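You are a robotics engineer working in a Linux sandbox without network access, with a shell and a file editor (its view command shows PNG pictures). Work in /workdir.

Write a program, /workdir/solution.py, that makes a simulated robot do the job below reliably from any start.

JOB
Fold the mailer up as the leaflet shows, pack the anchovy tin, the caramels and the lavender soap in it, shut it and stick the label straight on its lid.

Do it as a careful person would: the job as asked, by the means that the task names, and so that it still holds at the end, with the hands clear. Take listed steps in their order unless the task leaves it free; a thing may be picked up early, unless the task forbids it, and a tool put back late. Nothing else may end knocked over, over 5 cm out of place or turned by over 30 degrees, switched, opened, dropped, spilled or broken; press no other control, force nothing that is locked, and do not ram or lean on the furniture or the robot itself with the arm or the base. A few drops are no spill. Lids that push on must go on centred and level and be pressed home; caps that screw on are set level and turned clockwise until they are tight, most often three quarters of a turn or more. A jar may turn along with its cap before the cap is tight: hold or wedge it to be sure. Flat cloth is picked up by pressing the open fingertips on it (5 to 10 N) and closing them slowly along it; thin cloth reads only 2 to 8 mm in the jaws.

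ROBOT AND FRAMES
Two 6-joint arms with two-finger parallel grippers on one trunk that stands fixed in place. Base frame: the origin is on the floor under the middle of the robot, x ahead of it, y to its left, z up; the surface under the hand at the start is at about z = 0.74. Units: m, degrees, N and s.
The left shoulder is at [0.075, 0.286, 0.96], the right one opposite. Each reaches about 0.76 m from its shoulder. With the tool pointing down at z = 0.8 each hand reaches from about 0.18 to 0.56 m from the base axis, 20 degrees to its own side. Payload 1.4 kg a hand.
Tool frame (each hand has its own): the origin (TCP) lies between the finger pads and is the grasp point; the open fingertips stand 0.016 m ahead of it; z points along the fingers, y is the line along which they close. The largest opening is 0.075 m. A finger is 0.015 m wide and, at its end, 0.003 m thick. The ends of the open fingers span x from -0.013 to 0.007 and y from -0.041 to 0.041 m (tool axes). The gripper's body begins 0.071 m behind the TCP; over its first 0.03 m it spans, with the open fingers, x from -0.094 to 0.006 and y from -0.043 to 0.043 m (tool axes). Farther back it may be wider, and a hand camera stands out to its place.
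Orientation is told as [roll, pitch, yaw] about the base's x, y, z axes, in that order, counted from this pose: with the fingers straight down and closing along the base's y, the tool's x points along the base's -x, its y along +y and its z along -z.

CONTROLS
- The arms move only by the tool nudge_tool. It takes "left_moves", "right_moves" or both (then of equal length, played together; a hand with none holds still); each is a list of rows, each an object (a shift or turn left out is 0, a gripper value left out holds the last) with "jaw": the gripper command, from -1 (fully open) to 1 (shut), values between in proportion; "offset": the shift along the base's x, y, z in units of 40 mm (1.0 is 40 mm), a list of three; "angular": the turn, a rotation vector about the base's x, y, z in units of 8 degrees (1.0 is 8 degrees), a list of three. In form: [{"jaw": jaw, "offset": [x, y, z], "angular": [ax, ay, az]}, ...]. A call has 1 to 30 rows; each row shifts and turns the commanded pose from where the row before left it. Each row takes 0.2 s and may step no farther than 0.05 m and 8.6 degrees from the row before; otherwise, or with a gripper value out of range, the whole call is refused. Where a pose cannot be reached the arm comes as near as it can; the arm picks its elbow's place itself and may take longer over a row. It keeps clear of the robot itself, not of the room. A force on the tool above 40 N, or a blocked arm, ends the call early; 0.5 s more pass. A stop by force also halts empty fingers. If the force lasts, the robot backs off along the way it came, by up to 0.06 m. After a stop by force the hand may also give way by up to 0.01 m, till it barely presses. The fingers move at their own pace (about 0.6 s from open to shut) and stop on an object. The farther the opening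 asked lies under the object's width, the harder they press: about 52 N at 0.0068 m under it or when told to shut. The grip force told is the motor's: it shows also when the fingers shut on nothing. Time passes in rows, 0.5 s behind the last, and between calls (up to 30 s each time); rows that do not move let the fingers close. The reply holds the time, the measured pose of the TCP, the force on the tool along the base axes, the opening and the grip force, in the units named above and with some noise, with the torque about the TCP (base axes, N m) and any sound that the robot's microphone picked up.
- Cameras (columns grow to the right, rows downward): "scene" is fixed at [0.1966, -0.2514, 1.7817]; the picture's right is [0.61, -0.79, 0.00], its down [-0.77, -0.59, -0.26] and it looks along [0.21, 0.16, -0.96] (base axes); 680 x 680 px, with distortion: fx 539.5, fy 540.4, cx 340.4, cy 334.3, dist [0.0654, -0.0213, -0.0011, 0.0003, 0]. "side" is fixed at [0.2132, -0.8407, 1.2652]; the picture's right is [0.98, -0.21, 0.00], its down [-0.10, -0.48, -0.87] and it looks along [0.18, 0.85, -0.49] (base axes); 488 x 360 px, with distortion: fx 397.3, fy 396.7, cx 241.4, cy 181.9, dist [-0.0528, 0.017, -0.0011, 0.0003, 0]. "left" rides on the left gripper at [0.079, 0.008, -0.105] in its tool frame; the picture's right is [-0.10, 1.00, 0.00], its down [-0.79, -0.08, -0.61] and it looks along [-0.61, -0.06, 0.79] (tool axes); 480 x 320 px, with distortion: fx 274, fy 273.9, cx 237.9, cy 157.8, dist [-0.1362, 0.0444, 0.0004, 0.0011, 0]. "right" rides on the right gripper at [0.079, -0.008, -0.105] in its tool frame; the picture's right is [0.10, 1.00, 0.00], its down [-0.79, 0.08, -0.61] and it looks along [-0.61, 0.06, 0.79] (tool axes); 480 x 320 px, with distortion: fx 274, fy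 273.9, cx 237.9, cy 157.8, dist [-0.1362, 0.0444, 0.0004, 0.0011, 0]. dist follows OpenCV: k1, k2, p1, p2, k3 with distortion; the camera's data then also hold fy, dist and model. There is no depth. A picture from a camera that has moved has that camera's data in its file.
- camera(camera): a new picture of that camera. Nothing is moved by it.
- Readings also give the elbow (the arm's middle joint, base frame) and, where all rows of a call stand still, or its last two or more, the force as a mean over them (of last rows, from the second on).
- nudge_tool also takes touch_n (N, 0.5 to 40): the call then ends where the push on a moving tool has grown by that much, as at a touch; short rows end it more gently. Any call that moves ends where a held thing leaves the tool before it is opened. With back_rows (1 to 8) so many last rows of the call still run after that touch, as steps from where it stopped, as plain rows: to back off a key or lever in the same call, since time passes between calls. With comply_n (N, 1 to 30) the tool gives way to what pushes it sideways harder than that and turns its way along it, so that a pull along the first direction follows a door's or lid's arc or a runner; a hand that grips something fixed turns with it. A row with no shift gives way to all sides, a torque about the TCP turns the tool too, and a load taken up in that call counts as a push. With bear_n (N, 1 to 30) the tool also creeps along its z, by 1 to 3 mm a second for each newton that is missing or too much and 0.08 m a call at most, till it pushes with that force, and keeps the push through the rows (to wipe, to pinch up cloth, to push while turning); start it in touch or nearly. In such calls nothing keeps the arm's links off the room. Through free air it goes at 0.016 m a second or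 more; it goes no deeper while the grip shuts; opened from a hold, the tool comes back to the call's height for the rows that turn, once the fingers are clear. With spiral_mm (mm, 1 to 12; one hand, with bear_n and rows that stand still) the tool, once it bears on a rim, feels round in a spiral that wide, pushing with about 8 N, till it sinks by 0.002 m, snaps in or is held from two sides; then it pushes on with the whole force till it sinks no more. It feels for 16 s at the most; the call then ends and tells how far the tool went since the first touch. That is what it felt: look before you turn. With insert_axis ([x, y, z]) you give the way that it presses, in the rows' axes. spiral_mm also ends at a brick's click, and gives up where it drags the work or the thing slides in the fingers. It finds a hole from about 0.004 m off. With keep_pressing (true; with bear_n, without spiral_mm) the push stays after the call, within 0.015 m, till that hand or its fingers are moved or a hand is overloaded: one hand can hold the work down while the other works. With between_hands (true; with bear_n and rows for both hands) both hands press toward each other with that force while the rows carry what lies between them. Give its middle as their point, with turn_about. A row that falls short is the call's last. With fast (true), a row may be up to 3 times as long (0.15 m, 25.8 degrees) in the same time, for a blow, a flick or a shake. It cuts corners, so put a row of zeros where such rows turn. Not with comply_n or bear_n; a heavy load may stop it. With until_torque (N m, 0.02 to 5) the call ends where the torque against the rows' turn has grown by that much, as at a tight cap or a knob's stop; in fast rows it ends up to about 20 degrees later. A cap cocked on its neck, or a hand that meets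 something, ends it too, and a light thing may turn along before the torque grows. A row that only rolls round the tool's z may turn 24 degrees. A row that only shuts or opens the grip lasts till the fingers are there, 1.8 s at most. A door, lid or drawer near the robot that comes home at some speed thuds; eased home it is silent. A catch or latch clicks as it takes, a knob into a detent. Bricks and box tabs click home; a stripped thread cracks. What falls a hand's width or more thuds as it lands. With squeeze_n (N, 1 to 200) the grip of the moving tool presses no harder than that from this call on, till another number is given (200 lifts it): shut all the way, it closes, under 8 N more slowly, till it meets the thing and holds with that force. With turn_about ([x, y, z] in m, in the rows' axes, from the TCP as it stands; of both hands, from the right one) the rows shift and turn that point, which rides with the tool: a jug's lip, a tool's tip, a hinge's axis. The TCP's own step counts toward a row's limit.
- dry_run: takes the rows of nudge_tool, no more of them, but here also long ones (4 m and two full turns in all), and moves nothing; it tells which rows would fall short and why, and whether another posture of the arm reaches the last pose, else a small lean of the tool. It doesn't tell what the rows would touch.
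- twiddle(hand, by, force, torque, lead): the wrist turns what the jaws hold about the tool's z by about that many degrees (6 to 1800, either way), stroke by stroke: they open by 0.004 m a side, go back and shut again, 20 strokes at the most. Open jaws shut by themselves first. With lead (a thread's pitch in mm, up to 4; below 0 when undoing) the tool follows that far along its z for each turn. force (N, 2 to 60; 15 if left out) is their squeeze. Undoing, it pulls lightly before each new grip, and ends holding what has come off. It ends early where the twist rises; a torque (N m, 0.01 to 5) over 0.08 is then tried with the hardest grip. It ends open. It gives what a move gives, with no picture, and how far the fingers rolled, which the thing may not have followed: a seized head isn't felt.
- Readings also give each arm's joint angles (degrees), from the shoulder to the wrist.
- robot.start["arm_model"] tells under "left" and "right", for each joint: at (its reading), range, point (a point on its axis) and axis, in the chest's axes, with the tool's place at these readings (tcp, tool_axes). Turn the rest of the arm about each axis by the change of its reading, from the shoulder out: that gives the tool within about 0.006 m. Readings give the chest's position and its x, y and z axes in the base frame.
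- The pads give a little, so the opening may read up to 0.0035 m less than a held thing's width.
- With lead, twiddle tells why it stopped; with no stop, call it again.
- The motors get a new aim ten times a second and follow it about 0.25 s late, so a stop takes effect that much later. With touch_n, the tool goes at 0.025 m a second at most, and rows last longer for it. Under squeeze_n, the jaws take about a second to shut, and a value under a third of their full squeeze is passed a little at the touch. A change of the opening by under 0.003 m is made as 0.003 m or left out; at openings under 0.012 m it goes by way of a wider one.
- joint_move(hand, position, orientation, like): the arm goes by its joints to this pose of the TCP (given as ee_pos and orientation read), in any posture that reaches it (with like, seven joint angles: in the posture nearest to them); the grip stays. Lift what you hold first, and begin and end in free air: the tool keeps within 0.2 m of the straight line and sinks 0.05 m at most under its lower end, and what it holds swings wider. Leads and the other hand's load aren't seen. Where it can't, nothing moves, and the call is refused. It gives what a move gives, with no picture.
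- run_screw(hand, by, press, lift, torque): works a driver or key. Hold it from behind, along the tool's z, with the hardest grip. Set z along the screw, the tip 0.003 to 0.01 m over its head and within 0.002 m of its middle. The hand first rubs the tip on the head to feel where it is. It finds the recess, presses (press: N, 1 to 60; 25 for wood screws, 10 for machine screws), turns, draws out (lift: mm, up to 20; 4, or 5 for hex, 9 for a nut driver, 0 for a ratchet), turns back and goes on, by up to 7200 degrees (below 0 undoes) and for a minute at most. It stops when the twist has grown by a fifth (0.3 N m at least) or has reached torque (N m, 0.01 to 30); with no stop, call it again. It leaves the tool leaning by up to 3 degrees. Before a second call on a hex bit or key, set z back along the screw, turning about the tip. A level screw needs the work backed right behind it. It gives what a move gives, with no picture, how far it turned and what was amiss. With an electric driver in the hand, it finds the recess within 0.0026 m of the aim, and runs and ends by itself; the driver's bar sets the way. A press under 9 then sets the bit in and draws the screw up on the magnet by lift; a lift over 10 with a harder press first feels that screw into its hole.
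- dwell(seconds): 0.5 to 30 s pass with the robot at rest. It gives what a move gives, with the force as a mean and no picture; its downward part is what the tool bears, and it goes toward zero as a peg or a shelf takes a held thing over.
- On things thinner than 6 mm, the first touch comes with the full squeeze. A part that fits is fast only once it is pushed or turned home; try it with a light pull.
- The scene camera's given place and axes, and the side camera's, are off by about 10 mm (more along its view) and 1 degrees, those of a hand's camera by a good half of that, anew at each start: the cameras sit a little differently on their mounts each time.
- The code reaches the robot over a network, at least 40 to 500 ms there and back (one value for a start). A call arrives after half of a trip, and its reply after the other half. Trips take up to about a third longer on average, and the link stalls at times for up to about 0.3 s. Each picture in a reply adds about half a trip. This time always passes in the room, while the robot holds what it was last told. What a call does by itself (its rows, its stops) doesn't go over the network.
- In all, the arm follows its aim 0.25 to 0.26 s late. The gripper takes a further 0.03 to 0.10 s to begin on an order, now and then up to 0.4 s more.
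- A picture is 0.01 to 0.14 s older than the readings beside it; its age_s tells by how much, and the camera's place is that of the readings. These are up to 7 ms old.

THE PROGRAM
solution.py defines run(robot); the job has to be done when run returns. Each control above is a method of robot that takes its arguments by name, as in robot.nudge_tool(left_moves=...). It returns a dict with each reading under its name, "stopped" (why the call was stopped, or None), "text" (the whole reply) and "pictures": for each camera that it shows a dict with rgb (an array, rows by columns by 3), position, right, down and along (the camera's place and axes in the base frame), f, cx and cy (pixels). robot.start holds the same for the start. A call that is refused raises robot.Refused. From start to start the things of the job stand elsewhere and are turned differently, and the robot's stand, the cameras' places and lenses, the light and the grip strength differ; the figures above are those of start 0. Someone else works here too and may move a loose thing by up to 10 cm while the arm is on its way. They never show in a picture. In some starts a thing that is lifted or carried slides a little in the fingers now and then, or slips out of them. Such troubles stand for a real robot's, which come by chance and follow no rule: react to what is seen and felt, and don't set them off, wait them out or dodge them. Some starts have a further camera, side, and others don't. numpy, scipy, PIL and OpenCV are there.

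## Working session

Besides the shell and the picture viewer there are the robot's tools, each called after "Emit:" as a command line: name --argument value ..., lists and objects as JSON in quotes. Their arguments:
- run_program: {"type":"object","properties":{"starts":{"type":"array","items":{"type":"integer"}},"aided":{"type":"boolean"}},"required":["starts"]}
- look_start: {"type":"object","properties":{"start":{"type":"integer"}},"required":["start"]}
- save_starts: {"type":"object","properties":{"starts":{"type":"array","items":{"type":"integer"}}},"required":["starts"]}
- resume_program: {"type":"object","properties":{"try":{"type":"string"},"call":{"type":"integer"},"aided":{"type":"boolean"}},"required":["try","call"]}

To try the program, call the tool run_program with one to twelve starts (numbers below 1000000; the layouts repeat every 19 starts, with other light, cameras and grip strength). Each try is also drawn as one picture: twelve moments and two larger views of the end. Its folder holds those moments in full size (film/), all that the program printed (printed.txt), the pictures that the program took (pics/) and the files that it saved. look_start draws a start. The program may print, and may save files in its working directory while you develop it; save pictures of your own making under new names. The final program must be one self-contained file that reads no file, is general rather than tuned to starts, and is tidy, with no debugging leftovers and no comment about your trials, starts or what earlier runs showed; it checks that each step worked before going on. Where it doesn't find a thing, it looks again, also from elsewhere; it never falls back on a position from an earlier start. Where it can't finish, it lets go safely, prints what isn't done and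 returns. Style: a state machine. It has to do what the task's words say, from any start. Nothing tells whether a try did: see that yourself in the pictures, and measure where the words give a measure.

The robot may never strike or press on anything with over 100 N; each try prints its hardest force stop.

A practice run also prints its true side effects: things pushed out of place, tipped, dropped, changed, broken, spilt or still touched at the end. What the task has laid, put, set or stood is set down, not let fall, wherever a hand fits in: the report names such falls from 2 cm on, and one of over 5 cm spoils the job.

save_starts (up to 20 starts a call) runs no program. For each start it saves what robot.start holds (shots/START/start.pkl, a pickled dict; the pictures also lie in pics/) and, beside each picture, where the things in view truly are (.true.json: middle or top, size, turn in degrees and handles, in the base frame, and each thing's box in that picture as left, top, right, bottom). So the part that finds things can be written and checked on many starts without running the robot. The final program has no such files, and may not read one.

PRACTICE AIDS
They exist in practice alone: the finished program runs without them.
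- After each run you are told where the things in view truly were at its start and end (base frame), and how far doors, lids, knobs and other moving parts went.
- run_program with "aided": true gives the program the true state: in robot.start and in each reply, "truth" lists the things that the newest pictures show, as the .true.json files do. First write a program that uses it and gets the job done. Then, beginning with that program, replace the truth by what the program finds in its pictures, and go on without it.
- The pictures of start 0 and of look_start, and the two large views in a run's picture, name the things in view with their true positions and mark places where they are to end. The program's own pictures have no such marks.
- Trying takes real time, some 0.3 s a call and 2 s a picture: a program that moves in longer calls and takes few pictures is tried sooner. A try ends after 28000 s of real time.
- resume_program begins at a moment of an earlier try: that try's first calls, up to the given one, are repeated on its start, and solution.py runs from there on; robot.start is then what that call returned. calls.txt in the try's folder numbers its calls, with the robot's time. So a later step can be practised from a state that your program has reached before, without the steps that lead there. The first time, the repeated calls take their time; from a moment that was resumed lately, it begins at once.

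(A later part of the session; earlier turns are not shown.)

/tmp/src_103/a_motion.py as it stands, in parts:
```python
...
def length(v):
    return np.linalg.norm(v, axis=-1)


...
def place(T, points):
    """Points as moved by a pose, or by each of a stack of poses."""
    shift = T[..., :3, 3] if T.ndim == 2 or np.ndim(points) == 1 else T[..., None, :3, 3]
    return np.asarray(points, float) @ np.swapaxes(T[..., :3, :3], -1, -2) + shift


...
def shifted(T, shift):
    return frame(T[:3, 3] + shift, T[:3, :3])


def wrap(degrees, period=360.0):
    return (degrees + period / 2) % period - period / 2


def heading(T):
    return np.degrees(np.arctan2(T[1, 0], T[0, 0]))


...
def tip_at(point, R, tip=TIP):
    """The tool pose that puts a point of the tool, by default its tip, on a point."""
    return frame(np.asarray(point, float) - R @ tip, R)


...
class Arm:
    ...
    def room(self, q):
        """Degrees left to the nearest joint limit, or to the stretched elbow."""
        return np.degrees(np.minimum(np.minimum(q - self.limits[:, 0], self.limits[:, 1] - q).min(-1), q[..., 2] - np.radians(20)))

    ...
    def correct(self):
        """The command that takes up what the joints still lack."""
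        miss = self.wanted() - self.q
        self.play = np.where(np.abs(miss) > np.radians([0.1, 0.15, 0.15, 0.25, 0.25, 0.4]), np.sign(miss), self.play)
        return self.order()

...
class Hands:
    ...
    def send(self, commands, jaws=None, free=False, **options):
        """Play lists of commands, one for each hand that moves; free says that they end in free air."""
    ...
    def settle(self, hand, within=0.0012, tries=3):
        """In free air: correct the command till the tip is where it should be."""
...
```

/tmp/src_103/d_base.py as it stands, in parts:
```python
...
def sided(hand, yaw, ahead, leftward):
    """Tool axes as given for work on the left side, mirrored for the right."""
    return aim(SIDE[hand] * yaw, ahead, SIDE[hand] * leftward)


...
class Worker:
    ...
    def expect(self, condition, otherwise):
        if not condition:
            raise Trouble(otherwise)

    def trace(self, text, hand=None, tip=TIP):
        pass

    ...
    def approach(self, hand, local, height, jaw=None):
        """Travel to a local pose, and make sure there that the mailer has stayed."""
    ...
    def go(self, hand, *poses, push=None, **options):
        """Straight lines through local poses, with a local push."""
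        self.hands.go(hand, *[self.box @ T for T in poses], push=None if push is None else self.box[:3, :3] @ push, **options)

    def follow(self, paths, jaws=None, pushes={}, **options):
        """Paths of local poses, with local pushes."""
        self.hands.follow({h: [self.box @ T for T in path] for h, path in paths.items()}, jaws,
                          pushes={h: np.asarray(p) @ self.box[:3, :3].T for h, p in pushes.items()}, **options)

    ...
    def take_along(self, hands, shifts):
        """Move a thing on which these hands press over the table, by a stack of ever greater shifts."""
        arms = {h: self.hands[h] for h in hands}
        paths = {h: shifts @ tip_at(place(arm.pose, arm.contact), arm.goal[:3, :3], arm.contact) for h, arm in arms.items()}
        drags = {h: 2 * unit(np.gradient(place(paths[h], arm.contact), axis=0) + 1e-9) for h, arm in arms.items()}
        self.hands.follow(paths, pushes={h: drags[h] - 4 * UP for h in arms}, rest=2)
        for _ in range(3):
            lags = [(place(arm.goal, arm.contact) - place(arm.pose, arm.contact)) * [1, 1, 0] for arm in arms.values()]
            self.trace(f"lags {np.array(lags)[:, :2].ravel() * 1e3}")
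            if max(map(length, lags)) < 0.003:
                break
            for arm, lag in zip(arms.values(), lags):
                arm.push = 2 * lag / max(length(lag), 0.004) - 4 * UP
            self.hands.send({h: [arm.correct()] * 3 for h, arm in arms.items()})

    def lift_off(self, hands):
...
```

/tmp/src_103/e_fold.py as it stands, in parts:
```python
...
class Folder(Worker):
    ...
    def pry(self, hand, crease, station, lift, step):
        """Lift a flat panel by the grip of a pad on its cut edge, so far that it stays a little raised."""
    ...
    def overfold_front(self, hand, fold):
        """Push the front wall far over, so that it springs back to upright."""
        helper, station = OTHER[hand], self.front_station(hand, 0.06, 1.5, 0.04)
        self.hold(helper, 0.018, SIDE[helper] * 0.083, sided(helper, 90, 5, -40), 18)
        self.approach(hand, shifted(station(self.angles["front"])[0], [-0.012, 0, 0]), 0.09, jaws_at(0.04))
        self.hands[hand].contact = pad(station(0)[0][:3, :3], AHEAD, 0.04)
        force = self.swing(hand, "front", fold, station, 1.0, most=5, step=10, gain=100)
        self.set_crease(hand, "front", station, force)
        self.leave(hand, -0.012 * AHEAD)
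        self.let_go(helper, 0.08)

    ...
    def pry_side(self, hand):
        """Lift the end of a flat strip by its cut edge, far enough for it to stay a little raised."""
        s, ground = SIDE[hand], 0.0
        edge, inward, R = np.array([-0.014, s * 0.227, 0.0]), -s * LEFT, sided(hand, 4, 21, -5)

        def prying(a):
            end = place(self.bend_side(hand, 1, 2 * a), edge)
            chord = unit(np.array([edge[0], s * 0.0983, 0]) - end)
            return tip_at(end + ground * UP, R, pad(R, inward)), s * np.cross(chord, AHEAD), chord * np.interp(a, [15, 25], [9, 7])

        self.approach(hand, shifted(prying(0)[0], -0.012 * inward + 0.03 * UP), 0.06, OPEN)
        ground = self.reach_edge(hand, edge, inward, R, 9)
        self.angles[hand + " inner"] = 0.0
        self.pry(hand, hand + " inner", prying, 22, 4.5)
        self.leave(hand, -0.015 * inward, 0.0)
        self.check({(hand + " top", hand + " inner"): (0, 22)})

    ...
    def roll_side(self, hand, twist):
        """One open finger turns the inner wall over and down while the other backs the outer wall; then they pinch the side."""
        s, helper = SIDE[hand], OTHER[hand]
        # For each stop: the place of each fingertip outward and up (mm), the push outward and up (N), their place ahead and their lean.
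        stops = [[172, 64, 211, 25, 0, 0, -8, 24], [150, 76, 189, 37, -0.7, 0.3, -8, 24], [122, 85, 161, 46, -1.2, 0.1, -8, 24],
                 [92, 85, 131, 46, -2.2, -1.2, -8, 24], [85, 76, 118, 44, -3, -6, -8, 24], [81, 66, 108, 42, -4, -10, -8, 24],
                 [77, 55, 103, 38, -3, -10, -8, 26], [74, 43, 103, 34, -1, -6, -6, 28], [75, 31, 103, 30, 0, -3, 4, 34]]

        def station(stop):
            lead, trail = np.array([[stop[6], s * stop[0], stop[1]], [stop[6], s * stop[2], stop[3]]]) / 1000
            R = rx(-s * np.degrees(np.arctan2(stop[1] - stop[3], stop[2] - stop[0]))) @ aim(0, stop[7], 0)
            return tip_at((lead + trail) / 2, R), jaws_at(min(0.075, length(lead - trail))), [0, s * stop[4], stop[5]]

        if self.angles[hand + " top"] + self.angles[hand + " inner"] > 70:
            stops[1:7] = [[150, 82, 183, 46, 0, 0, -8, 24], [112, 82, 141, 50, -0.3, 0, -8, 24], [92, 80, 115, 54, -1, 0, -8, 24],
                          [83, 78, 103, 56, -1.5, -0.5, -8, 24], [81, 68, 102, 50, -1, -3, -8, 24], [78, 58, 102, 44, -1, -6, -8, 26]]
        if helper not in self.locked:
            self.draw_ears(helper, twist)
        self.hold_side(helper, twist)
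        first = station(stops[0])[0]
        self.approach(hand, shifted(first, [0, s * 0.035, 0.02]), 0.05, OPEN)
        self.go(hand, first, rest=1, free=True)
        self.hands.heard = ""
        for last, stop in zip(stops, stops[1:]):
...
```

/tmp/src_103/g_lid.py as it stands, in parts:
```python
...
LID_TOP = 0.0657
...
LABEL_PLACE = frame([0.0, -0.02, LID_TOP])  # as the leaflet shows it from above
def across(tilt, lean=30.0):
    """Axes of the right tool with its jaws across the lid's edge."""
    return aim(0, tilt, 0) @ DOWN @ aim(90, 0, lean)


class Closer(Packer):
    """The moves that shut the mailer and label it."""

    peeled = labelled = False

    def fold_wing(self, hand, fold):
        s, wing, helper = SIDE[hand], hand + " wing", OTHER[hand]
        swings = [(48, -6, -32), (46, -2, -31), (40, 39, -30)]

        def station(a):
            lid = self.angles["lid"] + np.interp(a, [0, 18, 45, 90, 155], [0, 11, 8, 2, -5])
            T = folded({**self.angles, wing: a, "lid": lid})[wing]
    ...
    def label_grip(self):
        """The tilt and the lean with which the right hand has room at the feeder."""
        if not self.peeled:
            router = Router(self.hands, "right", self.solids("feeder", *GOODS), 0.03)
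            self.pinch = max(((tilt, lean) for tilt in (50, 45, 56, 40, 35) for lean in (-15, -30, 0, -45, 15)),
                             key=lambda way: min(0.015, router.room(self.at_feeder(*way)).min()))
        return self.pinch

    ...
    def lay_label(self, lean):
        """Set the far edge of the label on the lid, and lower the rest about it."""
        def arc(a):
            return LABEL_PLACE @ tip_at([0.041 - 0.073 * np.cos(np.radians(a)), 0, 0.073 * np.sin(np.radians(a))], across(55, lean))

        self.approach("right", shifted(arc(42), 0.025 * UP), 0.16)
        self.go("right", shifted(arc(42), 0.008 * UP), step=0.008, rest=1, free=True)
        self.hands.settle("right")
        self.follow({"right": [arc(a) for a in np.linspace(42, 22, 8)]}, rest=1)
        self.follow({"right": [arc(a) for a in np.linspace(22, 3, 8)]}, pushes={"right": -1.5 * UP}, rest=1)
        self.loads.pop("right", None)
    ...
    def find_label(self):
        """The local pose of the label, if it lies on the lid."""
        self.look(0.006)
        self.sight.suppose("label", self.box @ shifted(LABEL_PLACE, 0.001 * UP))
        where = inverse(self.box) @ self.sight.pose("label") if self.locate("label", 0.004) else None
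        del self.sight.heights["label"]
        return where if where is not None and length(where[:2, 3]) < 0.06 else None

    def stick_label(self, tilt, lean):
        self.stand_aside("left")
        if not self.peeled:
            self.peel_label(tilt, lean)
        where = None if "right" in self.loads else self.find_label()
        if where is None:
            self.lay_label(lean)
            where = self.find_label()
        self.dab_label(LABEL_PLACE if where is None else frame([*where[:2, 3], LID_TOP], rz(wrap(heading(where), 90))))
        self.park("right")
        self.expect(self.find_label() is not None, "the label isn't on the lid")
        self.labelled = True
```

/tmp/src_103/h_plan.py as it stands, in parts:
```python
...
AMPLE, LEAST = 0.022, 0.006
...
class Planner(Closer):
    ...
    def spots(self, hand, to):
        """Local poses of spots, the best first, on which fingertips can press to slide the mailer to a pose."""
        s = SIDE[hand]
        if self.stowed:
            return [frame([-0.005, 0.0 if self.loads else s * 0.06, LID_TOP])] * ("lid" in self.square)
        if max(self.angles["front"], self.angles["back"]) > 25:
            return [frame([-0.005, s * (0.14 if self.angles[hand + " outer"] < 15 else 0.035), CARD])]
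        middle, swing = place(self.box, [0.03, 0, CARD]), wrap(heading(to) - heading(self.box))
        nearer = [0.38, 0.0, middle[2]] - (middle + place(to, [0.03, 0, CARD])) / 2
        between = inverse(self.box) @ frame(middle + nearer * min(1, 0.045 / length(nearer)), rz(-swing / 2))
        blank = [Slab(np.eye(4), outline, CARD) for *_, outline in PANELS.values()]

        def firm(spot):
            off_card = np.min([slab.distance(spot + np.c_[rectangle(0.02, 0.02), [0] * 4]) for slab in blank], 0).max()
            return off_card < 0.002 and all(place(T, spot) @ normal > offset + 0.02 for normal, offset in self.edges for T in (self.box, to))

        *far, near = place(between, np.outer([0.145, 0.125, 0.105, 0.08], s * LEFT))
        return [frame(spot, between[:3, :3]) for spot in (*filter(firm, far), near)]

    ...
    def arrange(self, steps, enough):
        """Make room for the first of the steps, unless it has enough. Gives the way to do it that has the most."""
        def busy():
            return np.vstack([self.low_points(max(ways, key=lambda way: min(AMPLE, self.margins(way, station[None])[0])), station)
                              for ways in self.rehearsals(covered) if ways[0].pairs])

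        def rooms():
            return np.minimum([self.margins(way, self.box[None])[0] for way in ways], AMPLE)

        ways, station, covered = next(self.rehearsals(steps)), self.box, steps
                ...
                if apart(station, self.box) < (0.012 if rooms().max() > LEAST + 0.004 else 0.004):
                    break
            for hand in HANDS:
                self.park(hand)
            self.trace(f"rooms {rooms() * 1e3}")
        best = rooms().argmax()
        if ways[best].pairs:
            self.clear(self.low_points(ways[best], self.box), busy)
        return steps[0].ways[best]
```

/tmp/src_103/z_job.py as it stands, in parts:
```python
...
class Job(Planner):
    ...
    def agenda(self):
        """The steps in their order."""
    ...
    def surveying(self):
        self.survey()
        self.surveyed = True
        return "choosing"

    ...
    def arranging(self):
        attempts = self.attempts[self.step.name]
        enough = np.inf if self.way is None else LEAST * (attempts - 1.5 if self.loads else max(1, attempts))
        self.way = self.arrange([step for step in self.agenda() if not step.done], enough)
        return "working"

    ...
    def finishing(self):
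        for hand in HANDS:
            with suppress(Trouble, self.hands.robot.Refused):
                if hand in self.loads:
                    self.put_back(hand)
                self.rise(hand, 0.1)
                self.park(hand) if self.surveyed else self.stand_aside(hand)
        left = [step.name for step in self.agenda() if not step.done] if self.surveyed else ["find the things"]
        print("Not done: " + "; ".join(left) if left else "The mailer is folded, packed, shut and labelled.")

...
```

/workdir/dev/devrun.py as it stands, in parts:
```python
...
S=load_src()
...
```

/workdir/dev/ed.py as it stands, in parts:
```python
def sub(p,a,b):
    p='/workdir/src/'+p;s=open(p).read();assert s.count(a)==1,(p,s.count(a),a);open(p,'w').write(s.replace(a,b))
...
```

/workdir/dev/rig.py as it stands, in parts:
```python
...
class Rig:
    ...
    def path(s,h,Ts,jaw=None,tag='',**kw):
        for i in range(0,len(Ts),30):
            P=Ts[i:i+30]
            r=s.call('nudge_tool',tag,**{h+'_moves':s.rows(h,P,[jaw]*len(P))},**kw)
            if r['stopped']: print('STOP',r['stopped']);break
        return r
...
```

```bash
cd /workdir; sed -n 120,473p src/a_motion.py
```

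```text
    return np.array([heading(turn(-swing) @ R @ DOWN), -np.degrees(swing[1]), np.degrees(swing[0])])


def line(A, B, step=0.03, swing=5.0):
    """Poses from A to B with the tip on a straight line; the wrist never turns round the back."""
    a, b = place(A, TIP), place(B, TIP)
    first, change = attitude(A[:3, :3]), attitude(B[:3, :3]) - attitude(A[:3, :3])
    n = int(max(1, np.ceil(np.linalg.norm(b - a) / step), np.ceil(np.linalg.norm(change * [0.7, 1, 1]) / swing)))
    return [tip_at(a + (b - a) * k / n, aim(*(first + change * k / n))) for k in range(1, n + 1)]


# ---------------------------------------------------------------- arms

JOINTS = [0, 1, 3, 4, 5, 6]
WRIST = np.array([-0.044, 0.0, -0.1663, 1.0])  # where the last two axes meet, in the tool's frame
FRICTION = np.radians([0.35, 1.35, 1.15, 0.85, 0.8, 0.85])
SAG = np.radians([0.0, 0.0, 0.3, -0.1, 0.0, 0.0])
STIFFNESS = np.array([80.0, 80, 80, 10, 10, 10])
WRIST_SAG = np.radians([0, 0, 0, 1.0, 1.5, 0])
# Errors of an arm: joint zeros, gear ratios, give under weight, backlash, foot, camera mount.
ERROR_SIZES = np.r_[[0.03] * 6, [0.012] * 6, [0, 0.002, 0.003, 0.01, 0.01, 0], [0.002] * 6,
                    [0.003] * 3, [0.006] * 3, [0.005] * 3, [0.01] * 3] + 1e-9


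class Arm:
    """Kinematics of one arm, its calibration, and the state of its command."""

    contact = TIP
    adrift = False
    leash = 0.078  # a tool that ends a call much farther than this from its command, unless it pushes hard, counts as blocked

    def __init__(self, name, start):
        model, chest = start["arm_model"][name], np.array(start["chest position"])
        self.name = name
        self.zero = np.radians(model["at"])[JOINTS]
        self.limits = np.radians(model["range"])[JOINTS]
        self.points = np.array(model["point"])[JOINTS] + chest
        self.axes = np.array([unit(model["axis"][j]) for j in JOINTS])
        self.lines = np.stack([np.c_[self.points, np.ones(6)], np.c_[self.axes, np.zeros(6)]], -1)
        self.twists = np.zeros((6, 4, 4))
        self.twists[:, :3, :3] = np.cross(self.axes[:, None], -np.eye(3))
        self.twists[:, :3, 3] = np.cross(self.points, self.axes)
        self.tool = frame(model["tcp"] + chest, Rotation.from_matrix(np.transpose(model["tool_axes"])).as_matrix())
        self.middle = np.radians([30, 35, 85, 55, 90, 0])
        self.errors = np.zeros(len(ERROR_SIZES))
        self.lead = np.c_[-SAG, FRICTION]
        self.doubt = np.tile(np.eye(2) * np.radians(0.4) ** 2, (6, 1, 1))
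        self.read(start)
        self.restart()

    def chain(self, q):
        """The tool's pose, and a point and the direction of each joint's axis; q may be a stack."""
        angles = (q - self.zero)[..., None, None]
        turns = np.eye(4) + np.sin(angles) * self.twists + (1 - np.cos(angles)) * (self.twists @ self.twists)
        for j in range(1, 6):
            turns[..., j, :, :] = turns[..., j - 1, :, :] @ turns[..., j, :, :]
        lines = turns @ self.lines
        return turns[..., 5, :, :] @ self.tool, lines[..., :3, 0], lines[..., :3, 1]

    def posture(self, T):
        """The joints, elbow up, for a stack of poses; beyond its reach the elbow comes out below zero."""
        T = inverse(self.foot(self.errors)) @ T
        s, z = SIDE[self.name], T[..., :3, 2]
        wrist = T[..., :3, :] @ WRIST - [0.06, s * 0.3, 0.96]
        swing = np.arctan2(wrist[..., 1], wrist[..., 0])
        ahead = np.stack([np.cos(swing), np.sin(swing), 0 * swing], -1)
        across = np.stack([-np.sin(swing), np.cos(swing), 0 * swing], -1)
        pitch = np.arctan2(-z[..., 2], (z * ahead).sum(-1))
        out = (wrist * ahead).sum(-1) - 0.02 - 0.074 * np.cos(pitch)
        up = wrist[..., 2] + 0.074 * np.sin(pitch)
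        upper, fore, kink = 0.264, np.hypot(0.245, 0.06), np.arctan2(0.06, 0.245)
        cosine = (out ** 2 + up ** 2 - upper ** 2 - fore ** 2) / (2 * upper * fore)
        bend = np.arccos(np.clip(cosine, -1, 1))
        shoulder = np.arctan2(out, up) - np.arctan2(fore * np.sin(bend), upper + fore * np.cos(bend))
        elbow = bend + kink - 3 * np.maximum(cosine - 1, 0)
        top = ahead * np.sin(pitch)[..., None] + np.cos(pitch)[..., None] * [0, 0, 1.0]
        roll = np.arctan2((T[..., :3, 1] * top).sum(-1), -(T[..., :3, 0] * top).sum(-1))
        sway = np.arcsin(np.clip((z * across).sum(-1), -1, 1))
        return np.stack([-s * swing, shoulder, elbow, pitch - shoulder - elbow + np.pi / 2, np.pi / 2 + s * sway, -s * roll], -1)

    def jacobian(self, q):
        T, points, axes = self.chain(q)
        r = T[:3, 3] - points
        return T, np.vstack([(axes[:, [1, 2, 0]] * r[:, [2, 0, 1]] - axes[:, [2, 0, 1]] * r[:, [1, 2, 0]]).T, axes.T])

    def weight(self, q):
        """Rough torque of the arm's weight about each joint."""
        T, points, axes = self.chain(q)
        centres = np.vstack([points[0], (points[1:5] + points[2:6]) / 2, place(T, [-0.035, 0, -0.11])])
        masses = 9.81 * np.array([0, 1.4, 1.0, 0.45, 0.4, 0.7])
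        moments = np.cumsum((centres * masses[:, None])[::-1], 0)[::-1] - points * np.cumsum(masses[::-1])[::-1, None]
        return axes[:, 1] * moments[:, 0] - axes[:, 0] * moments[:, 1]

    def joint_errors(self, errors, q, weight, play):
        return errors[:6] + errors[6:12] * (q - self.middle) + errors[12:18] * weight + errors[18:24] * play

    @staticmethod
    def foot(errors):
        return frame(errors[24:27], turn(errors[27:30]))

    def true_pose(self, errors, q, weight, play):
        return self.foot(errors) @ self.chain(q + self.joint_errors(errors, q, weight, play))[0]

    def recalibrate(self, errors):
        """Take new errors; the arm stays where it is."""
        self.errors = errors
        self.goal = self.true_pose(errors, self.goal_q, self.weight(self.goal_q), 0)

    def solve(self, T):
        """Joint readings at which the tool truly has the pose T."""
        q, T = self.posture(T), inverse(self.foot(self.errors)) @ T
        if self.room(q) > -10:
            now, J = self.jacobian(q)
            q = q + np.linalg.solve(J.T @ J + 1e-6 * np.eye(6), J.T @ gap(T, now))
        return q - self.joint_errors(self.errors, q - self.errors[:6], self.weight(q), 0)

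    def room(self, q):
        """Degrees left to the nearest joint limit, or to the stretched elbow."""
        return np.degrees(np.minimum(np.minimum(q - self.limits[:, 0], self.limits[:, 1] - q).min(-1), q[..., 2] - np.radians(20)))

    def slack(self, q):
        """Room (m) to the end of the reach and to the joints' limits, where a degree counts as 3 mm."""
        return np.minimum((self.room(q - self.errors[:6]) - 2.5) * 0.003, 0.516 * (1 - np.cos((q[..., 2] - 0.24) / 2)) - 0.008)

    def read(self, reply):
        R = Rotation.from_euler("xyz", reply[self.name + "_orientation"], degrees=True).as_matrix() @ DOWN
        self.read_pose = frame(reply[self.name + "_ee_pos"], R)
        q = np.radians(reply[self.name + "_joint angles"])[JOINTS]
        T, J = self.jacobian(q)
        trust = np.array([10, 10, 10, 1, 1, 1.0])
        J = J * trust[:, None]
        self.q = q + np.linalg.solve(J.T @ J + np.eye(6), J.T @ (gap(self.read_pose, T) * trust))
        self.opening = reply[self.name + "_opening"]
        self.force = np.array(reply[self.name + "_ft_force"])

    @property
    def pose(self):
        return self.true_pose(self.errors, self.q, self.weight(self.q), self.play)

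    @property
    def tip(self):
        return place(self.pose, TIP)

    def restart(self):
        """Take the command to stand where the arm is."""
        self.command, self.goal_q = self.read_pose.copy(), self.q.copy()
        self.play, self.push, self.before = np.zeros(6), np.zeros(3), self.q.copy()
        self.goal = self.pose

    def wanted(self):
        return self.goal_q - self.errors[18:24] * self.play

    def order(self, last=True):
        """The command that leads the joints by their friction, their sag and the push that is asked.

        The last of a call leads less where it has to; friction then keeps the push up.
        """
        q, push = self.wanted(), length(self.push)
        lead = self.lead[:, 0] + self.play * self.lead[:, 1] - WRIST_SAG * self.weight(q)
        give = self.levers(q).T @ self.push / STIFFNESS
        shares, (T, J) = np.linspace(0, 1, 41), self.jacobian(q)
        trails = (lead + np.outer(shares, give)) @ J[:3].T
        allowed = length(trails) < 0.048 + 0.0037 * push
        if last:
            allowed &= length(trails + (T - self.goal)[:3, 3]) < self.leash + 0.004 * max(0.0, push - 8)
        give *= shares[allowed].max(initial=0.0)
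        return self.chain(np.clip(q + lead + give, self.limits[:, 0] + 0.04, self.limits[:, 1] - 0.04))[0]

    def levers(self, q):
        T, points, axes = self.chain(q)
        return np.cross(axes, place(T, self.contact) - points).T

    def felt(self):
        """The force with which the tip pushes, from how far the joints are held back."""
        levers = self.levers(self.q)
        torque = (self.wanted() - self.q) * STIFFNESS + levers.T @ self.push
        trust = 1 / (FRICTION * STIFFNESS)
        return np.linalg.lstsq(levers.T * trust[:, None], torque * trust, rcond=None)[0]

    def plan(self, path, push=None):
        """The commands for a path of true poses; push is one force to ramp to, or one for each pose."""
        push = np.zeros(3) if push is None else np.asarray(push, float)
        pushes = push if push.ndim == 2 else np.linspace(self.push, push, len(path) + 1)[1:]
        joints, commands = [self.solve(T) for T in path], []
        if self.room(np.array(joints)).min() < min(1.5, self.room(self.goal_q) - 0.5):
            raise Trouble(f"the {self.name} hand can't reach {np.round(path[-1][:3, 3], 3)}")
        for T, q, self.push in zip(path, joints, pushes):
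            self.play = np.clip(self.play + (q - self.goal_q) / np.radians(0.15), -1, 1)
            self.goal, self.goal_q = T, q
            commands.append(self.order(last=False))
        return commands if np.allclose(commands[-1], self.order()) else commands + commands[-1:] + [self.order()]

    def learn(self):
        """After a move in free air: refine by how much each joint has to be led."""
        miss, went = self.wanted() - self.q, self.q - self.before
        drift = np.radians(0.04 + 0.15 * min(1.0, np.abs(went).max() / 0.3)) ** 2
        for j in range(6):
            self.doubt[j] += np.eye(2) * drift
            sliding = went[j] * self.play[j] > np.radians(0.15)
            if abs(self.play[j]) > 0.9 and (sliding or miss[j] * self.play[j] > 0) and abs(miss[j]) < 0.05:
                row = np.array([1.0, self.play[j]])
                gain = self.doubt[j] @ row / (row @ self.doubt[j] @ row + np.radians(0.13) ** 2)
                self.lead[j] = np.clip(self.lead[j] + gain * miss[j], [-0.017, 0.0], [0.017, 0.044])
                self.doubt[j] -= np.outer(gain, row @ self.doubt[j])

    def correct(self):
        """The command that takes up what the joints still lack."""
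        miss = self.wanted() - self.q
        self.play = np.where(np.abs(miss) > np.radians([0.1, 0.15, 0.15, 0.25, 0.25, 0.4]), np.sign(miss), self.play)
        return self.order()

    def miss(self):
        return gap(self.goal, self.pose)


class Hands:
    """Moves both arms along paths of true tool poses."""

    carrying = False

    def __init__(self, robot):
        self.robot = robot
        self.arms = {h: Arm(h, robot.start) for h in HANDS}
        self.reply = robot.start
        self.heard = ""

    def __getitem__(self, hand):
        return self.arms[hand]

    def call(self, tool, **arguments):
        reply = getattr(self.robot, tool)(**arguments)
        self.heard += "".join(row for row in reply["text"].splitlines() if row.startswith("heard"))
        if "left_ee_pos" in reply:
            self.reply = reply
            for arm in self.arms.values():
                arm.read(reply)
        return reply

    def send(self, commands, jaws=None, free=False, **options):
        """Play lists of commands, one for each hand that moves; free says that they end in free air."""
        count = max(len(c) for c in commands.values())
        commands = {h: [self[h].command] + c + c[-1:] * (count - len(c)) for h, c in commands.items()}
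        jaws = {h: np.pad(np.atleast_1d(j), (0, count), "edge") for h, j in (jaws or {}).items() if j is not None}
        rows = []
        for k in range(count):
            steps = {h: gap(c[k + 1], c[k]) for h, c in commands.items()}
            parts = int(max(max(length(s[:3]) / 0.048, length(s[3:]) / 0.145) for s in steps.values())) + 1
            rows += [{h: (s / parts, {"jaw": float(jaws[h][k])} if h in jaws else {}) for h, s in steps.items()}] * parts
        for h in commands:
            self[h].before = self[h].q.copy()
        while rows:
            played = self.play(rows[:30], **options)
            if played is None:
                if max(length(gap(c[-1], self[h].command) * [1, 1, 1, 0.2, 0.2, 0.2]) for h, c in commands.items()) > 0.04:
                    raise Trouble("an arm fell short of its path")
                break
            rows = rows[played:]
        for h in commands:
            if free and not self[h].adrift:
                self[h].learn()

    def play(self, rows, **options):
        """Play rows, each a step and a jaw for the hands that move. Gives how many are done, or None if one fell short.

        Card that springs from between the fingers stops the arms, and so does a push that takes too long a lead;
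        they then take up their commands again.
        """
        reply = self.call("nudge_tool", **{h + "_moves": [{"offset": (row[h][0][:3] / 0.04).tolist(), **row[h][1],
                                                           "angular": (np.degrees(row[h][0][3:]) / 8).tolist()} for row in rows]
                                           for h in rows[0]}, **options)
        stop = reply["stopped"]
        short = re.search(r"(\w+) hand out of reach.*?row (\d+).*?short by ([\d.]+) m", reply["text"])
        last = re.search(r"row (\d+)", stop or "")
        played = int(last[1] if last else short[2] if short else len(rows))
        for h in rows[0]:
            for k, row in enumerate(rows[:played], 1):
                lost = float(short[3]) if short and short[1] == h and k == played else 0.0
                self[h].command = moved(self[h].command, row[h][0] * max(0.0, 1 - lost / (length(row[h][0][:3]) + 1e-9)))
        for h, arm in self.arms.items():
            arm.adrift |= bool(stop or short and h in rows[0])
        strained = [arm for h, arm in self.arms.items() if f"({h} hand): the arm was blocked" in (stop or "")
                    and played == len(rows) < 30 and length(arm.push) > 4 and arm.leash > 0.06]
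        if stop and not strained and (self.carrying or "left the tool" not in stop):
            for arm in self.arms.values():
                arm.restart()
            raise (Overload if "passed its limit" in stop else Trouble)(stop)
        if stop:
            for arm in strained:
                arm.leash -= 0.007
                arm.command = arm.order()
            commands = {h: [arm.command] * 2 for h, arm in self.arms.items()}
            for arm in self.arms.values():
                arm.command = arm.read_pose.copy()
            self.send(commands)
        return None if short and not stop else played

    def ease(self, hand):
        """Take the lead out of the command: the hand stays where it is, and pushes no more."""
        arm, command = self[hand], self[hand].command
        arm.restart()
        arm.command = command
        self.send({hand: line(command, arm.order(), 0.015) + [arm.order()] * 2})

    def anchor(self, hand):
        """In free air: make sure that the command stands where it is thought to."""
        arm = self[hand]
        angles = Rotation.from_matrix(arm.command[:3, :3] @ DOWN).as_euler("xyz", degrees=True)
        try:
            self.call("joint_move", hand=hand, position=arm.command[:3, 3].tolist(), orientation=angles.tolist(),
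                      like=self.reply[hand + "_joint angles"])
            arm.adrift = False
        except self.robot.Refused:
            arm.adrift = True

    def follow(self, paths, jaws=None, rest=0, pushes=None, **options):
        commands = {h: self[h].plan(path, (pushes or {}).get(h)) for h, path in paths.items()}
        self.send({h: c + c[-1:] * rest for h, c in commands.items()}, jaws, **options)

    def go(self, hand, *poses, step=0.03, jaw=None, rest=0, push=None, **options):
        """Straight lines through the poses, slowly over the last stretch."""
        path = [self[hand].goal]
        for T in poses:
            path += line(path[-1], T, step)
        path[-1:] = line(path[-2], path[-1], 0.0101)
        self.follow({hand: path[1:]}, {hand: jaw}, rest, {hand: push}, **options)

    def press(self, hand, push, rows=3):
        """Stay, and push with this force."""
        self.follow({hand: [self[hand].goal] * rows}, pushes={hand: push})

    def settle(self, hand, within=0.0012, tries=3):
        """In free air: correct the command till the tip is where it should be."""
        arm = self[hand]
        for _ in range(tries):
            miss = arm.miss()
            if np.linalg.norm(miss[:3]) < within and np.linalg.norm(miss[3:]) < 0.015:
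                break
            self.send({hand: [arm.correct()] * 2}, free=True)

    def limber(self):
        """Rock all joints a little, to learn their friction."""
        middle = {h: np.clip(arm.goal_q, arm.limits[:, 0] + 0.12, arm.limits[:, 1] - 0.12) for h, arm in self.arms.items()}
        for sign in (1, -1, 1, -1):
            paths = {}
            for h, arm in self.arms.items():
                end = middle[h] + sign * np.radians([2, 2, -2, 2, 2, 2])
                paths[h] = [arm.true_pose(arm.errors, q, arm.weight(q), 0) for q in np.linspace(arm.goal_q, end, 5)[1:]]
            self.follow(paths, rest=1, free=True)

    def grip(self, hand, jaw, **options):
        self.send({hand: [self[hand].command] * 2}, {hand: jaw}, **options)

    def picture(self, camera):
        return self.call("camera", camera=camera)["pictures"][camera]
```

```bash
cd /workdir/dev; cat > /tmp/e1.py <<'EOF'
from ed import *
# label
sub('g_lid.py',"for tilt in (50, 45, 56, 40, 35) for lean in (-15, -30, 0, -45, 15)),","for tilt in (50, 45, 56, 40, 35, 30, 25) for lean in (-15, -30, 0, 15)),")
sub('g_lid.py',"""        def arc(a):
            return LABEL_PLACE @ tip_at([0.041 - 0.073 * np.cos(np.radians(a)), 0, 0.073 * np.sin(np.radians(a))], across(55, lean))

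        self.approach("right", shifted(arc(42), 0.025 * UP), 0.16)
        self.go("right", shifted(arc(42), 0.008 * UP), step=0.008, rest=1, free=True)
        self.hands.settle("right")
        self.follow({"right": [arc(a) for a in np.linspace(42, 22, 8)]}, rest=1)
""","""        tilt = np.interp(lean, [-30, -15], [45, 55])

        def arc(a):
            return LABEL_PLACE @ tip_at([0.041 - 0.073 * np.cos(np.radians(a)), 0, 0.073 * np.sin(np.radians(a))], across(tilt, lean))

        self.approach("right", shifted(arc(97 - tilt), 0.025 * UP), 0.16)
        self.go("right", shifted(arc(97 - tilt), 0.008 * UP), step=0.008, rest=1, free=True)
        self.hands.settle("right")
        self.follow({"right": [arc(a) for a in np.linspace(97 - tilt, 22, 8)]}, rest=1)
""")
sub('g_lid.py',"""        self.expect(self.find_label() is not None, "the label isn't on the lid")
        self.labelled = True""","""        where = self.find_label()
        self.expect(where is not None, "the label isn't on the lid")
        self.labelled, self.askew = True, abs(wrap(heading(where), 90)) > 6""")
sub('g_lid.py',"    peeled = labelled = False","    peeled = labelled = askew = False")
sub('z_job.py',"""        print("Not done: \"""","""        left += ["get the label straight"] * self.askew
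        print("Not done: \"""")
# roll
sub('e_fold.py',"""self.pry(hand, hand + " inner", prying, 22, 4.5)""","""self.pry(hand, hand + " inner", prying, 19, 4.5)""")
sub('e_fold.py',"""[122, 85, 161, 46, -1.2, 0.1, -8, 24],
                 [92, 85, 131, 46, -2.2, -1.2, -8, 24], [85, 76, 118, 44, -3, -6, -8, 24],""","""[122, 81, 161, 46, -1.2, 0.1, -8, 24],
                 [93, 80, 131, 46, -2.2, -1.2, -8, 24], [84, 73, 118, 44, -3, -6, -8, 24],""")
sub('e_fold.py',"""[112, 82, 141, 50, -0.3, 0, -8, 24], [92, 80, 115, 54, -1, 0, -8, 24],
                          [83, 78, 103, 56, -1.5, -0.5, -8, 24], [81, 68, 102, 50, -1, -3, -8, 24],""","""[112, 79, 141, 44, -0.3, 0, -8, 24], [92, 77, 115, 48, -1, 0, -8, 24],
                          [83, 74, 103, 50, -1.5, -0.5, -8, 24], [81, 66, 102, 46, -1, -3, -8, 24],""")
# front hold
sub('e_fold.py',"sided(helper, 90, 5, -40), 18)","sided(helper, 90, 5, -33), 18)")
# sliding
sub('h_plan.py',"0.0 if self.loads else s * 0.06, LID_TOP","0.0 if self.loads else s * 0.078, LID_TOP")
sub('d_base.py',"""        for _ in range(3):
            lags = [(place(arm.goal, arm.contact) - place(arm.pose, arm.contact)) * [1, 1, 0] for arm in arms.values()]
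            self.trace(f"lags {np.array(lags)[:, :2].ravel() * 1e3}")
            if max(map(length, lags)) < 0.003:
                break
            for arm, lag in zip(arms.values(), lags):
                arm.push = 2 * lag / max(length(lag), 0.004) - 4 * UP
            self.hands.send({h: [arm.correct()] * 3 for h, arm in arms.items()})
""","""        summed = np.zeros((len(arms), 3))
        for _ in range(4):
            lags = np.array([place(arm.goal, arm.contact) - place(arm.pose, arm.contact) for arm in arms.values()]) * [1, 1, 0]
            self.trace(f"lags {lags[:, :2].ravel() * 1e3}")
            if length(lags).max() < 0.003:
                break
            for arm, lag, more in zip(arms.values(), lags, 150 * summed):
                arm.push = 2 * lag / max(length(lag), 0.004) + more - (4 + 0.6 * length(more)) * UP
            summed += np.clip(lags, -0.008, 0.008)
            self.hands.send({h: [arm.correct()] * 3 for h, arm in arms.items()})
""")
sub('h_plan.py','''Gives the way to do it that has the most."""''','''Gives the way to do it that has the most, and its room."""''')
sub('h_plan.py',"        return steps[0].ways[best]","        return steps[0].ways[best], rooms()[best]")
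sub('z_job.py',"""        self.way = self.arrange([step for step in self.agenda() if not step.done], enough)
        return "working\"""","""        self.way, room = self.arrange([step for step in self.agenda() if not step.done], enough)
        return "working" if room > -LEAST or attempts > 2 else "choosing\"""")
EOF
PYTHONPATH=. python /tmp/e1.py; python - <<'EOF'
import sys;sys.path.insert(0,'/workdir/dev')
from rig2 import *
np.set_printoptions(precision=3,suppress=True,linewidth=200)
print(len(BALLS),len(S.COARSE));print(S.COARSE)
print(BALLS[BALLS[:,3]==-0.06])
EOF
cat /workdir/src/f_pack.py
```

```text
117 34
[[ 0.    -0.2    0.     0.007  0.05   0.   ]
 [ 0.    -0.165  0.     0.007  0.05   0.   ]
 [ 0.    -0.125  0.     0.007  0.05   0.   ]
 [ 0.    -0.085  0.     0.007  0.05   0.   ]
 [ 0.    -0.045  0.     0.007  0.05   0.   ]
 [ 0.    -0.25   0.    -0.044  0.066  0.   ]
 [ 1.    -0.036  0.     0.027  0.047  0.   ]
 [ 1.     0.07   0.    -0.067  0.031  0.   ]
 [ 1.     0.103  0.    -0.069  0.025  0.   ]
 [ 1.     0.045  0.    -0.03   0.035  0.   ]
 [ 1.     0.03   0.    -0.04   0.03   0.   ]
 [ 1.     0.04   0.    -0.074  0.033  0.   ]
 [ 2.     0.     0.    -0.03   0.03   0.   ]
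 [ 3.    -0.044  0.    -0.14   0.031  0.   ]
 [ 3.    -0.044  0.    -0.11   0.031  0.   ]
 [ 3.     0.088  0.    -0.115  0.025  0.   ]
 [ 1.     0.     0.012  0.     0.033  0.   ]
 [ 3.    -0.1    0.034 -0.099  0.013  0.   ]
 [ 3.    -0.08   0.029 -0.086  0.015  0.   ]
 [ 3.    -0.056  0.029 -0.086  0.015  0.   ]
 [ 3.    -0.032  0.029 -0.086  0.015  0.   ]
 [ 3.    -0.009  0.029 -0.086  0.015  0.   ]
 [ 3.     0.004  0.001  0.01   0.003  1.   ]
 [ 3.    -0.001  0.001  0.01   0.003  1.   ]
 [ 3.    -0.007  0.001  0.01   0.003  1.   ]
 [ 1.     0.    -0.012  0.     0.033  0.   ]
 [ 3.    -0.1   -0.034 -0.099  0.013  0.   ]
 [ 3.    -0.08  -0.029 -0.086  0.015  0.   ]
 [ 3.    -0.056 -0.029 -0.086  0.015  0.   ]
 [ 3.    -0.032 -0.029 -0.086  0.015  0.   ]
 [ 3.    -0.009 -0.029 -0.086  0.015  0.   ]
 [ 3.     0.004 -0.001  0.01   0.003 -1.   ]
 [ 3.    -0.001 -0.001  0.01   0.003 -1.   ]
 [ 3.    -0.007 -0.001  0.01   0.003 -1.   ]]
[[ 3.    -0.005  0.012 -0.06   0.012  1.   ]
 [ 3.    -0.02   0.012 -0.06   0.012  1.   ]
 [ 3.    -0.034  0.012 -0.06   0.012  1.   ]
 [ 3.    -0.049  0.012 -0.06   0.012  1.   ]
 [ 3.    -0.064  0.012 -0.06   0.012  1.   ]
 [ 3.    -0.078  0.012 -0.06   0.012  1.   ]
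 [ 3.    -0.005 -0.012 -0.06   0.012 -1.   ]
 [ 3.    -0.02  -0.012 -0.06   0.012 -1.   ]
 [ 3.    -0.034 -0.012 -0.06   0.012 -1.   ]
 [ 3.    -0.049 -0.012 -0.06   0.012 -1.   ]
 [ 3.    -0.064 -0.012 -0.06   0.012 -1.   ]
 [ 3.    -0.078 -0.012 -0.06   0.012 -1.   ]]


# ---------------------------------------------------------------- the goods

GRASP = tip_at([-0.003, 0, 0.006], aim(0, 28, 0))  # the tool in the frame of a thing that it holds


def rim(name):
    """Points round a good, in its own frame."""
    corners = rectangle(*GOODS[name]["size"][:2])
    return np.c_[np.vstack([corners, (corners + np.roll(corners, 1, 0)) / 2]), [0.009] * 8]


class Packer(Folder):
    """The moves that carry the goods."""

    def __init__(self, hands):
        super().__init__(hands)
        self.carried, self.origin, self.stowed, self.huddled = None, None, {}, False

    def find_good(self, name, stirred=0.002):
        self.take_views()
        if not self.locate(name, stirred):
            self.seek([name])

    def near_good(self, name, tool, jaw=OPEN):
        """Travel to a pose in a good's frame, and make sure there that it has stayed."""
        hand, aimed = GOODS[name]["hand"], self.sight.pose(name) @ tool
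        self.travel(hand, aimed, 0.09, jaw)
        self.take_views([hand, "scene"])
        if not self.locate(name, 0.002) or length((self.sight.pose(name) @ tool - aimed)[:3, 3]) > 0.015:
            raise Moved(f"the {name} has moved")

    def grasps(self, name, poses):
        """For poses of a good, the better of the two ways to take it, in its own frame, and the room that this leaves."""
        router, ways = self.router(GOODS[name]["hand"], OPEN, but=[name]), np.array([GRASP, frame(R=rz(180)) @ GRASP])
        rooms = np.array([np.minimum(router.room(poses @ way), router.room(poses @ shifted(way, 0.07 * UP))) for way in ways])
        return ways[rooms.argmax(0)], rooms.max(0)

    def places(self, name, turned=False):
        """Places on the table where a good could lie and be taken, and how much room it would have on a straight way there."""
        here, s = self.sight.pose(name), SIDE[GOODS[name]["hand"]]
        spots = plane(0.2, 0.6, 0.0, 0.64, TABLE, 0.025).reshape(-1, 3) * [1, s, 1]
        spots = spots[np.all([spots @ normal > offset + 0.06 for normal, offset in self.edges + [(AHEAD, 0.1)]], 0)]
        outward = np.degrees(np.arctan2(spots[:, 1] - s * 0.3, spots[:, 0] - 0.06))
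        poses = np.array([frame(spot, rz(yaw) if turned else here[:3, :3]) for spot, yaw in zip(spots, outward)])
        slabs = self.solids(name) + [Slab(self.box @ T, PANELS[panel][3], CARD) for panel, T in self.panels().items()]
        points = np.linspace(place(here, rim(name)), place(poses, rim(name)), 12)
        rooms = np.min([np.minimum(slab.distance(points), slab.distance(points - 0.008 * UP)).min(-1) for slab in slabs], 0)
        fit = (rooms[-1] > 0.03) & (self.grasps(name, poses)[1] > 0.018)
        return poses[fit], rooms[1:, fit].min(0) - min(rooms[0, 0] - 0.002, 0.008)

    def dragging(self, name, spots):
        """The tool poses that take a good to the first of some spots to which the hand has a free way, or else to the best."""
        hand, here, top = GOODS[name]["hand"], self.sight.pose(name)[:3, 3], GOODS[name]["size"][2] * UP
        router, outward = self.router(hand, SHUT, but=[name]), np.degrees(np.arctan2(here[1] - SIDE[hand] * 0.3, here[0] - 0.06))
        leans = [(lean, lean) for lean in (25, 35, 12, 48, 0, -15, -30, -42)] + [(35, 10), (35, -15), (25, -10), (48, 10), (-30, 10)]
        ways = []
        for to in spots:
            points = np.linspace(here, to, int(length(to - here) / 0.015) + 3) + top
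            paths = np.array([[tip_at(p, rz(outward + yaw) @ aim(roll, lean, 0)) for p, lean in zip(points, np.linspace(*ends, len(points)))]
                              for roll in (0, 70, -70) for yaw in (0, -25, 25, -50, 50, -70, 70) for ends in leans])
            rooms = [min(0.022, router.room([*path, shifted(path[0], 0.05 * UP), shifted(path[-1], 0.03 * UP)]).min()) for path in paths]
            ways.append((max(rooms), paths[np.argmax(rooms)]))
            if max(rooms) > 0.014:
                break
        self.trace(f"drag {len(ways)} of {len(spots)} room {max(way[0] for way in ways) * 1e3:.0f}")
        return max(ways, key=lambda way: way[0])[1]

    def drag(self, name, spots):
        """Slide a good along the table to one of some spots, with the fingertips pressed on its top."""
        hand, here, path = GOODS[name]["hand"], self.sight.pose(name), self.dragging(name, spots)
        self.near_good(name, inverse(here) @ shifted(path[0], 0.025 * UP), SHUT if name in self.stowed else OPEN)
        start = shifted(path[0], self.sight.pose(name)[:3, 3] - here[:3, 3])
        self.hands.go(hand, shifted(start, 0.01 * UP), step=0.006, jaw=SHUT, rest=3, squeeze_n=200)
        self.hands.go(hand, start, step=0.004, push=-4 * UP, rest=1)
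        path = [start] + [T for A, B in zip([start, *path[1:]], path[1:]) for T in line(A, B, 0.008)]
        self.take_along([hand], np.array(path) @ inverse(start))
        self.trace("dragged", hand)
        self.lift_off([hand])
        self.sight.suppose(name, frame([*place(path[-1], TIP)[:2], here[2, 3]], here[:3, :3]), 0.004, 10)
        self.rise(hand, 0.09)
        self.hands.grip(hand, OPEN)
        self.find_good(name)

    def fetch(self, name):
        """Draw a good to where it can be taken, if it can't be where it lies."""
        for _ in range(3):
            here = self.sight.pose(name)
            if self.grasps(name, here[None])[1][0] > 0.008:
                return
            poses, room = self.places(name)
            self.expect(len(poses), f"there is no place to take the {name} from")
            costs = length(poses[:, :3, 3] - here[:3, 3]) - 30 * np.minimum(room, 0) - 6 * np.minimum(room, 0.012)
            self.drag(name, poses[costs.argsort()[:12:2], :3, 3])

    def holding(self, name):
        return abs(self.hands[GOODS[name]["hand"]].opening - GOODS[name]["size"][1]) < 0.008

    def pick(self, name):
        hand = GOODS[name]["hand"]
        self.fetch(name)
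        grasp = self.grasps(name, self.sight.pose(name)[None])[0][0]
        self.near_good(name, shifted(grasp, 0.035 * UP))
        tool = self.sight.pose(name) @ grasp
        self.hands.go(hand, shifted(tool, 0.022 * UP), tool, step=0.008, rest=1, free=True)
        self.hands.settle(hand)
        self.hands.grip(hand, SHUT, squeeze_n=14)
        self.carried, self.origin = name, self.sight.pose(name)
        self.trace(f"gripped {self.hands[hand].opening}", hand)
        self.expect(self.holding(name), f"the {name} isn't in the jaws")
        del self.sight.heights[name]
        self.loads[hand], self.hands.carrying = place(inverse(GRASP), rim(name) * [0.85, 0.75, 1]), True

    def put(self, name, pose, height, lean=0.0, aside=0.0):
        """Carry a good at a height and set it down; with a lean, its one long edge comes first."""
        hand, width = GOODS[name]["hand"], GOODS[name]["size"][1]
        tool = pose @ frame(UP * width / 2 * np.sin(np.radians(abs(lean))), rx(lean)) @ GRASP
        self.travel(hand, shifted(tool, aside * pose[:3, 1] + 0.026 * UP), height)
        self.expect(self.holding(name), f"the {name} has slipped out")
        self.hands.settle(hand, 0.002, 2)
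        self.hands.go(hand, shifted(tool, aside * pose[:3, 1] + 0.008 * UP), shifted(tool, 0.005 * UP), step=0.004)
        self.hands.go(hand, tool, step=0.003, push=-1.5 * UP, rest=1)
        self.trace(f"set {self.hands[hand].opening}", hand)
        self.release(hand, width + 0.005)
        self.hands.go(hand, shifted(tool, pose[:3, :3] @ rx(lean) @ (0.025 * UP)), step=0.007)
        self.sight.suppose(name, pose, 0.004, 4)
        self.rise(hand, 0.09)

    def release(self, hand, opening):
        self.hands.carrying = False
        self.loads.pop(hand, None)
        self.hands.grip(hand, jaws_at(min(opening, 0.075)), squeeze_n=200)

    def clear_away(self, name, busy):
        """Move a good away from some points: slide it if there is a free way, else carry it."""
        self.find_good(name)
        for turned in (False, True):
            poses, room = self.places(name, turned)
            apart = length(poses[:, None, :2, 3] - busy[:, :2]).min(1, initial=1.0)
            worth = np.minimum(apart, 0.2) - 0.15 * length(poses[:, :3, 3] - self.sight.pose(name)[:3, 3])
            free = (room > 0) & (apart > 0.11)
            if not turned and free.any():
                return self.drag(name, poses[free][(-worth[free]).argsort()[:32:4], :3, 3])
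        self.expect(len(poses), f"there is no place to put the {name} aside")
        self.pick(name)
        self.put(name, poses[worth.argmax()], 0.035)

    @staticmethod
    def bed(name):
        return frame([0.004, GOODS[name]["bed"], CARD])

    def inside(self, name):
        return name in self.sight.heights and (abs(place(inverse(self.box) @ self.sight.pose(name), rim(name))[:, :2]) < [0.064, 0.096]).all()

    def pack(self, name):
        hand = GOODS[name]["hand"]
        if hand not in self.loads:
            self.find_good(name)
        if not self.inside(name):
            if hand not in self.loads:
                self.pick(name)
            self.approach(hand, self.bed(name) @ shifted(GRASP, 0.085 * UP), 0.095)
            self.put(name, self.box @ self.bed(name), 0.0, GOODS[name]["lean"], GOODS[name]["aside"])
            self.find_good(name, 0.004)
        self.expect(self.inside(name), f"the {name} doesn't lie in the mailer")
        self.stow(name)

    def stow(self, name):
        self.stowed[name] = inverse(self.box) @ self.sight.pose(name)
        del self.sight.heights[name]

    def huddle(self):
        """Draw the goods off the sides and the front, where the wings and the tuck flap have to go down."""
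        for name, local in self.stowed.items():
            self.sight.suppose(name, self.box @ local)
        try:
            for name in [*GOODS, *GOODS]:
                self.take_views()
                seen = self.locate(name, 0.005)
                edges = place(inverse(self.box) @ self.sight.pose(name), rim(name))[:, :2]
                low, high = edges.min(0), edges.max(0)
                if seen and (low[0] < -0.051 or max(-low[1], high[1]) > 0.079):
                    shift = np.maximum([-0.046, -0.073] - low, 0) + np.minimum([0.06, 0.073] - high, 0)
                    self.drag(name, [self.sight.pose(name)[:3, 3] + self.box[:3, :2] @ shift])
                    self.park(GOODS[name]["hand"])
        finally:
            for name in GOODS:
                self.stow(name)
        self.huddled = True
```

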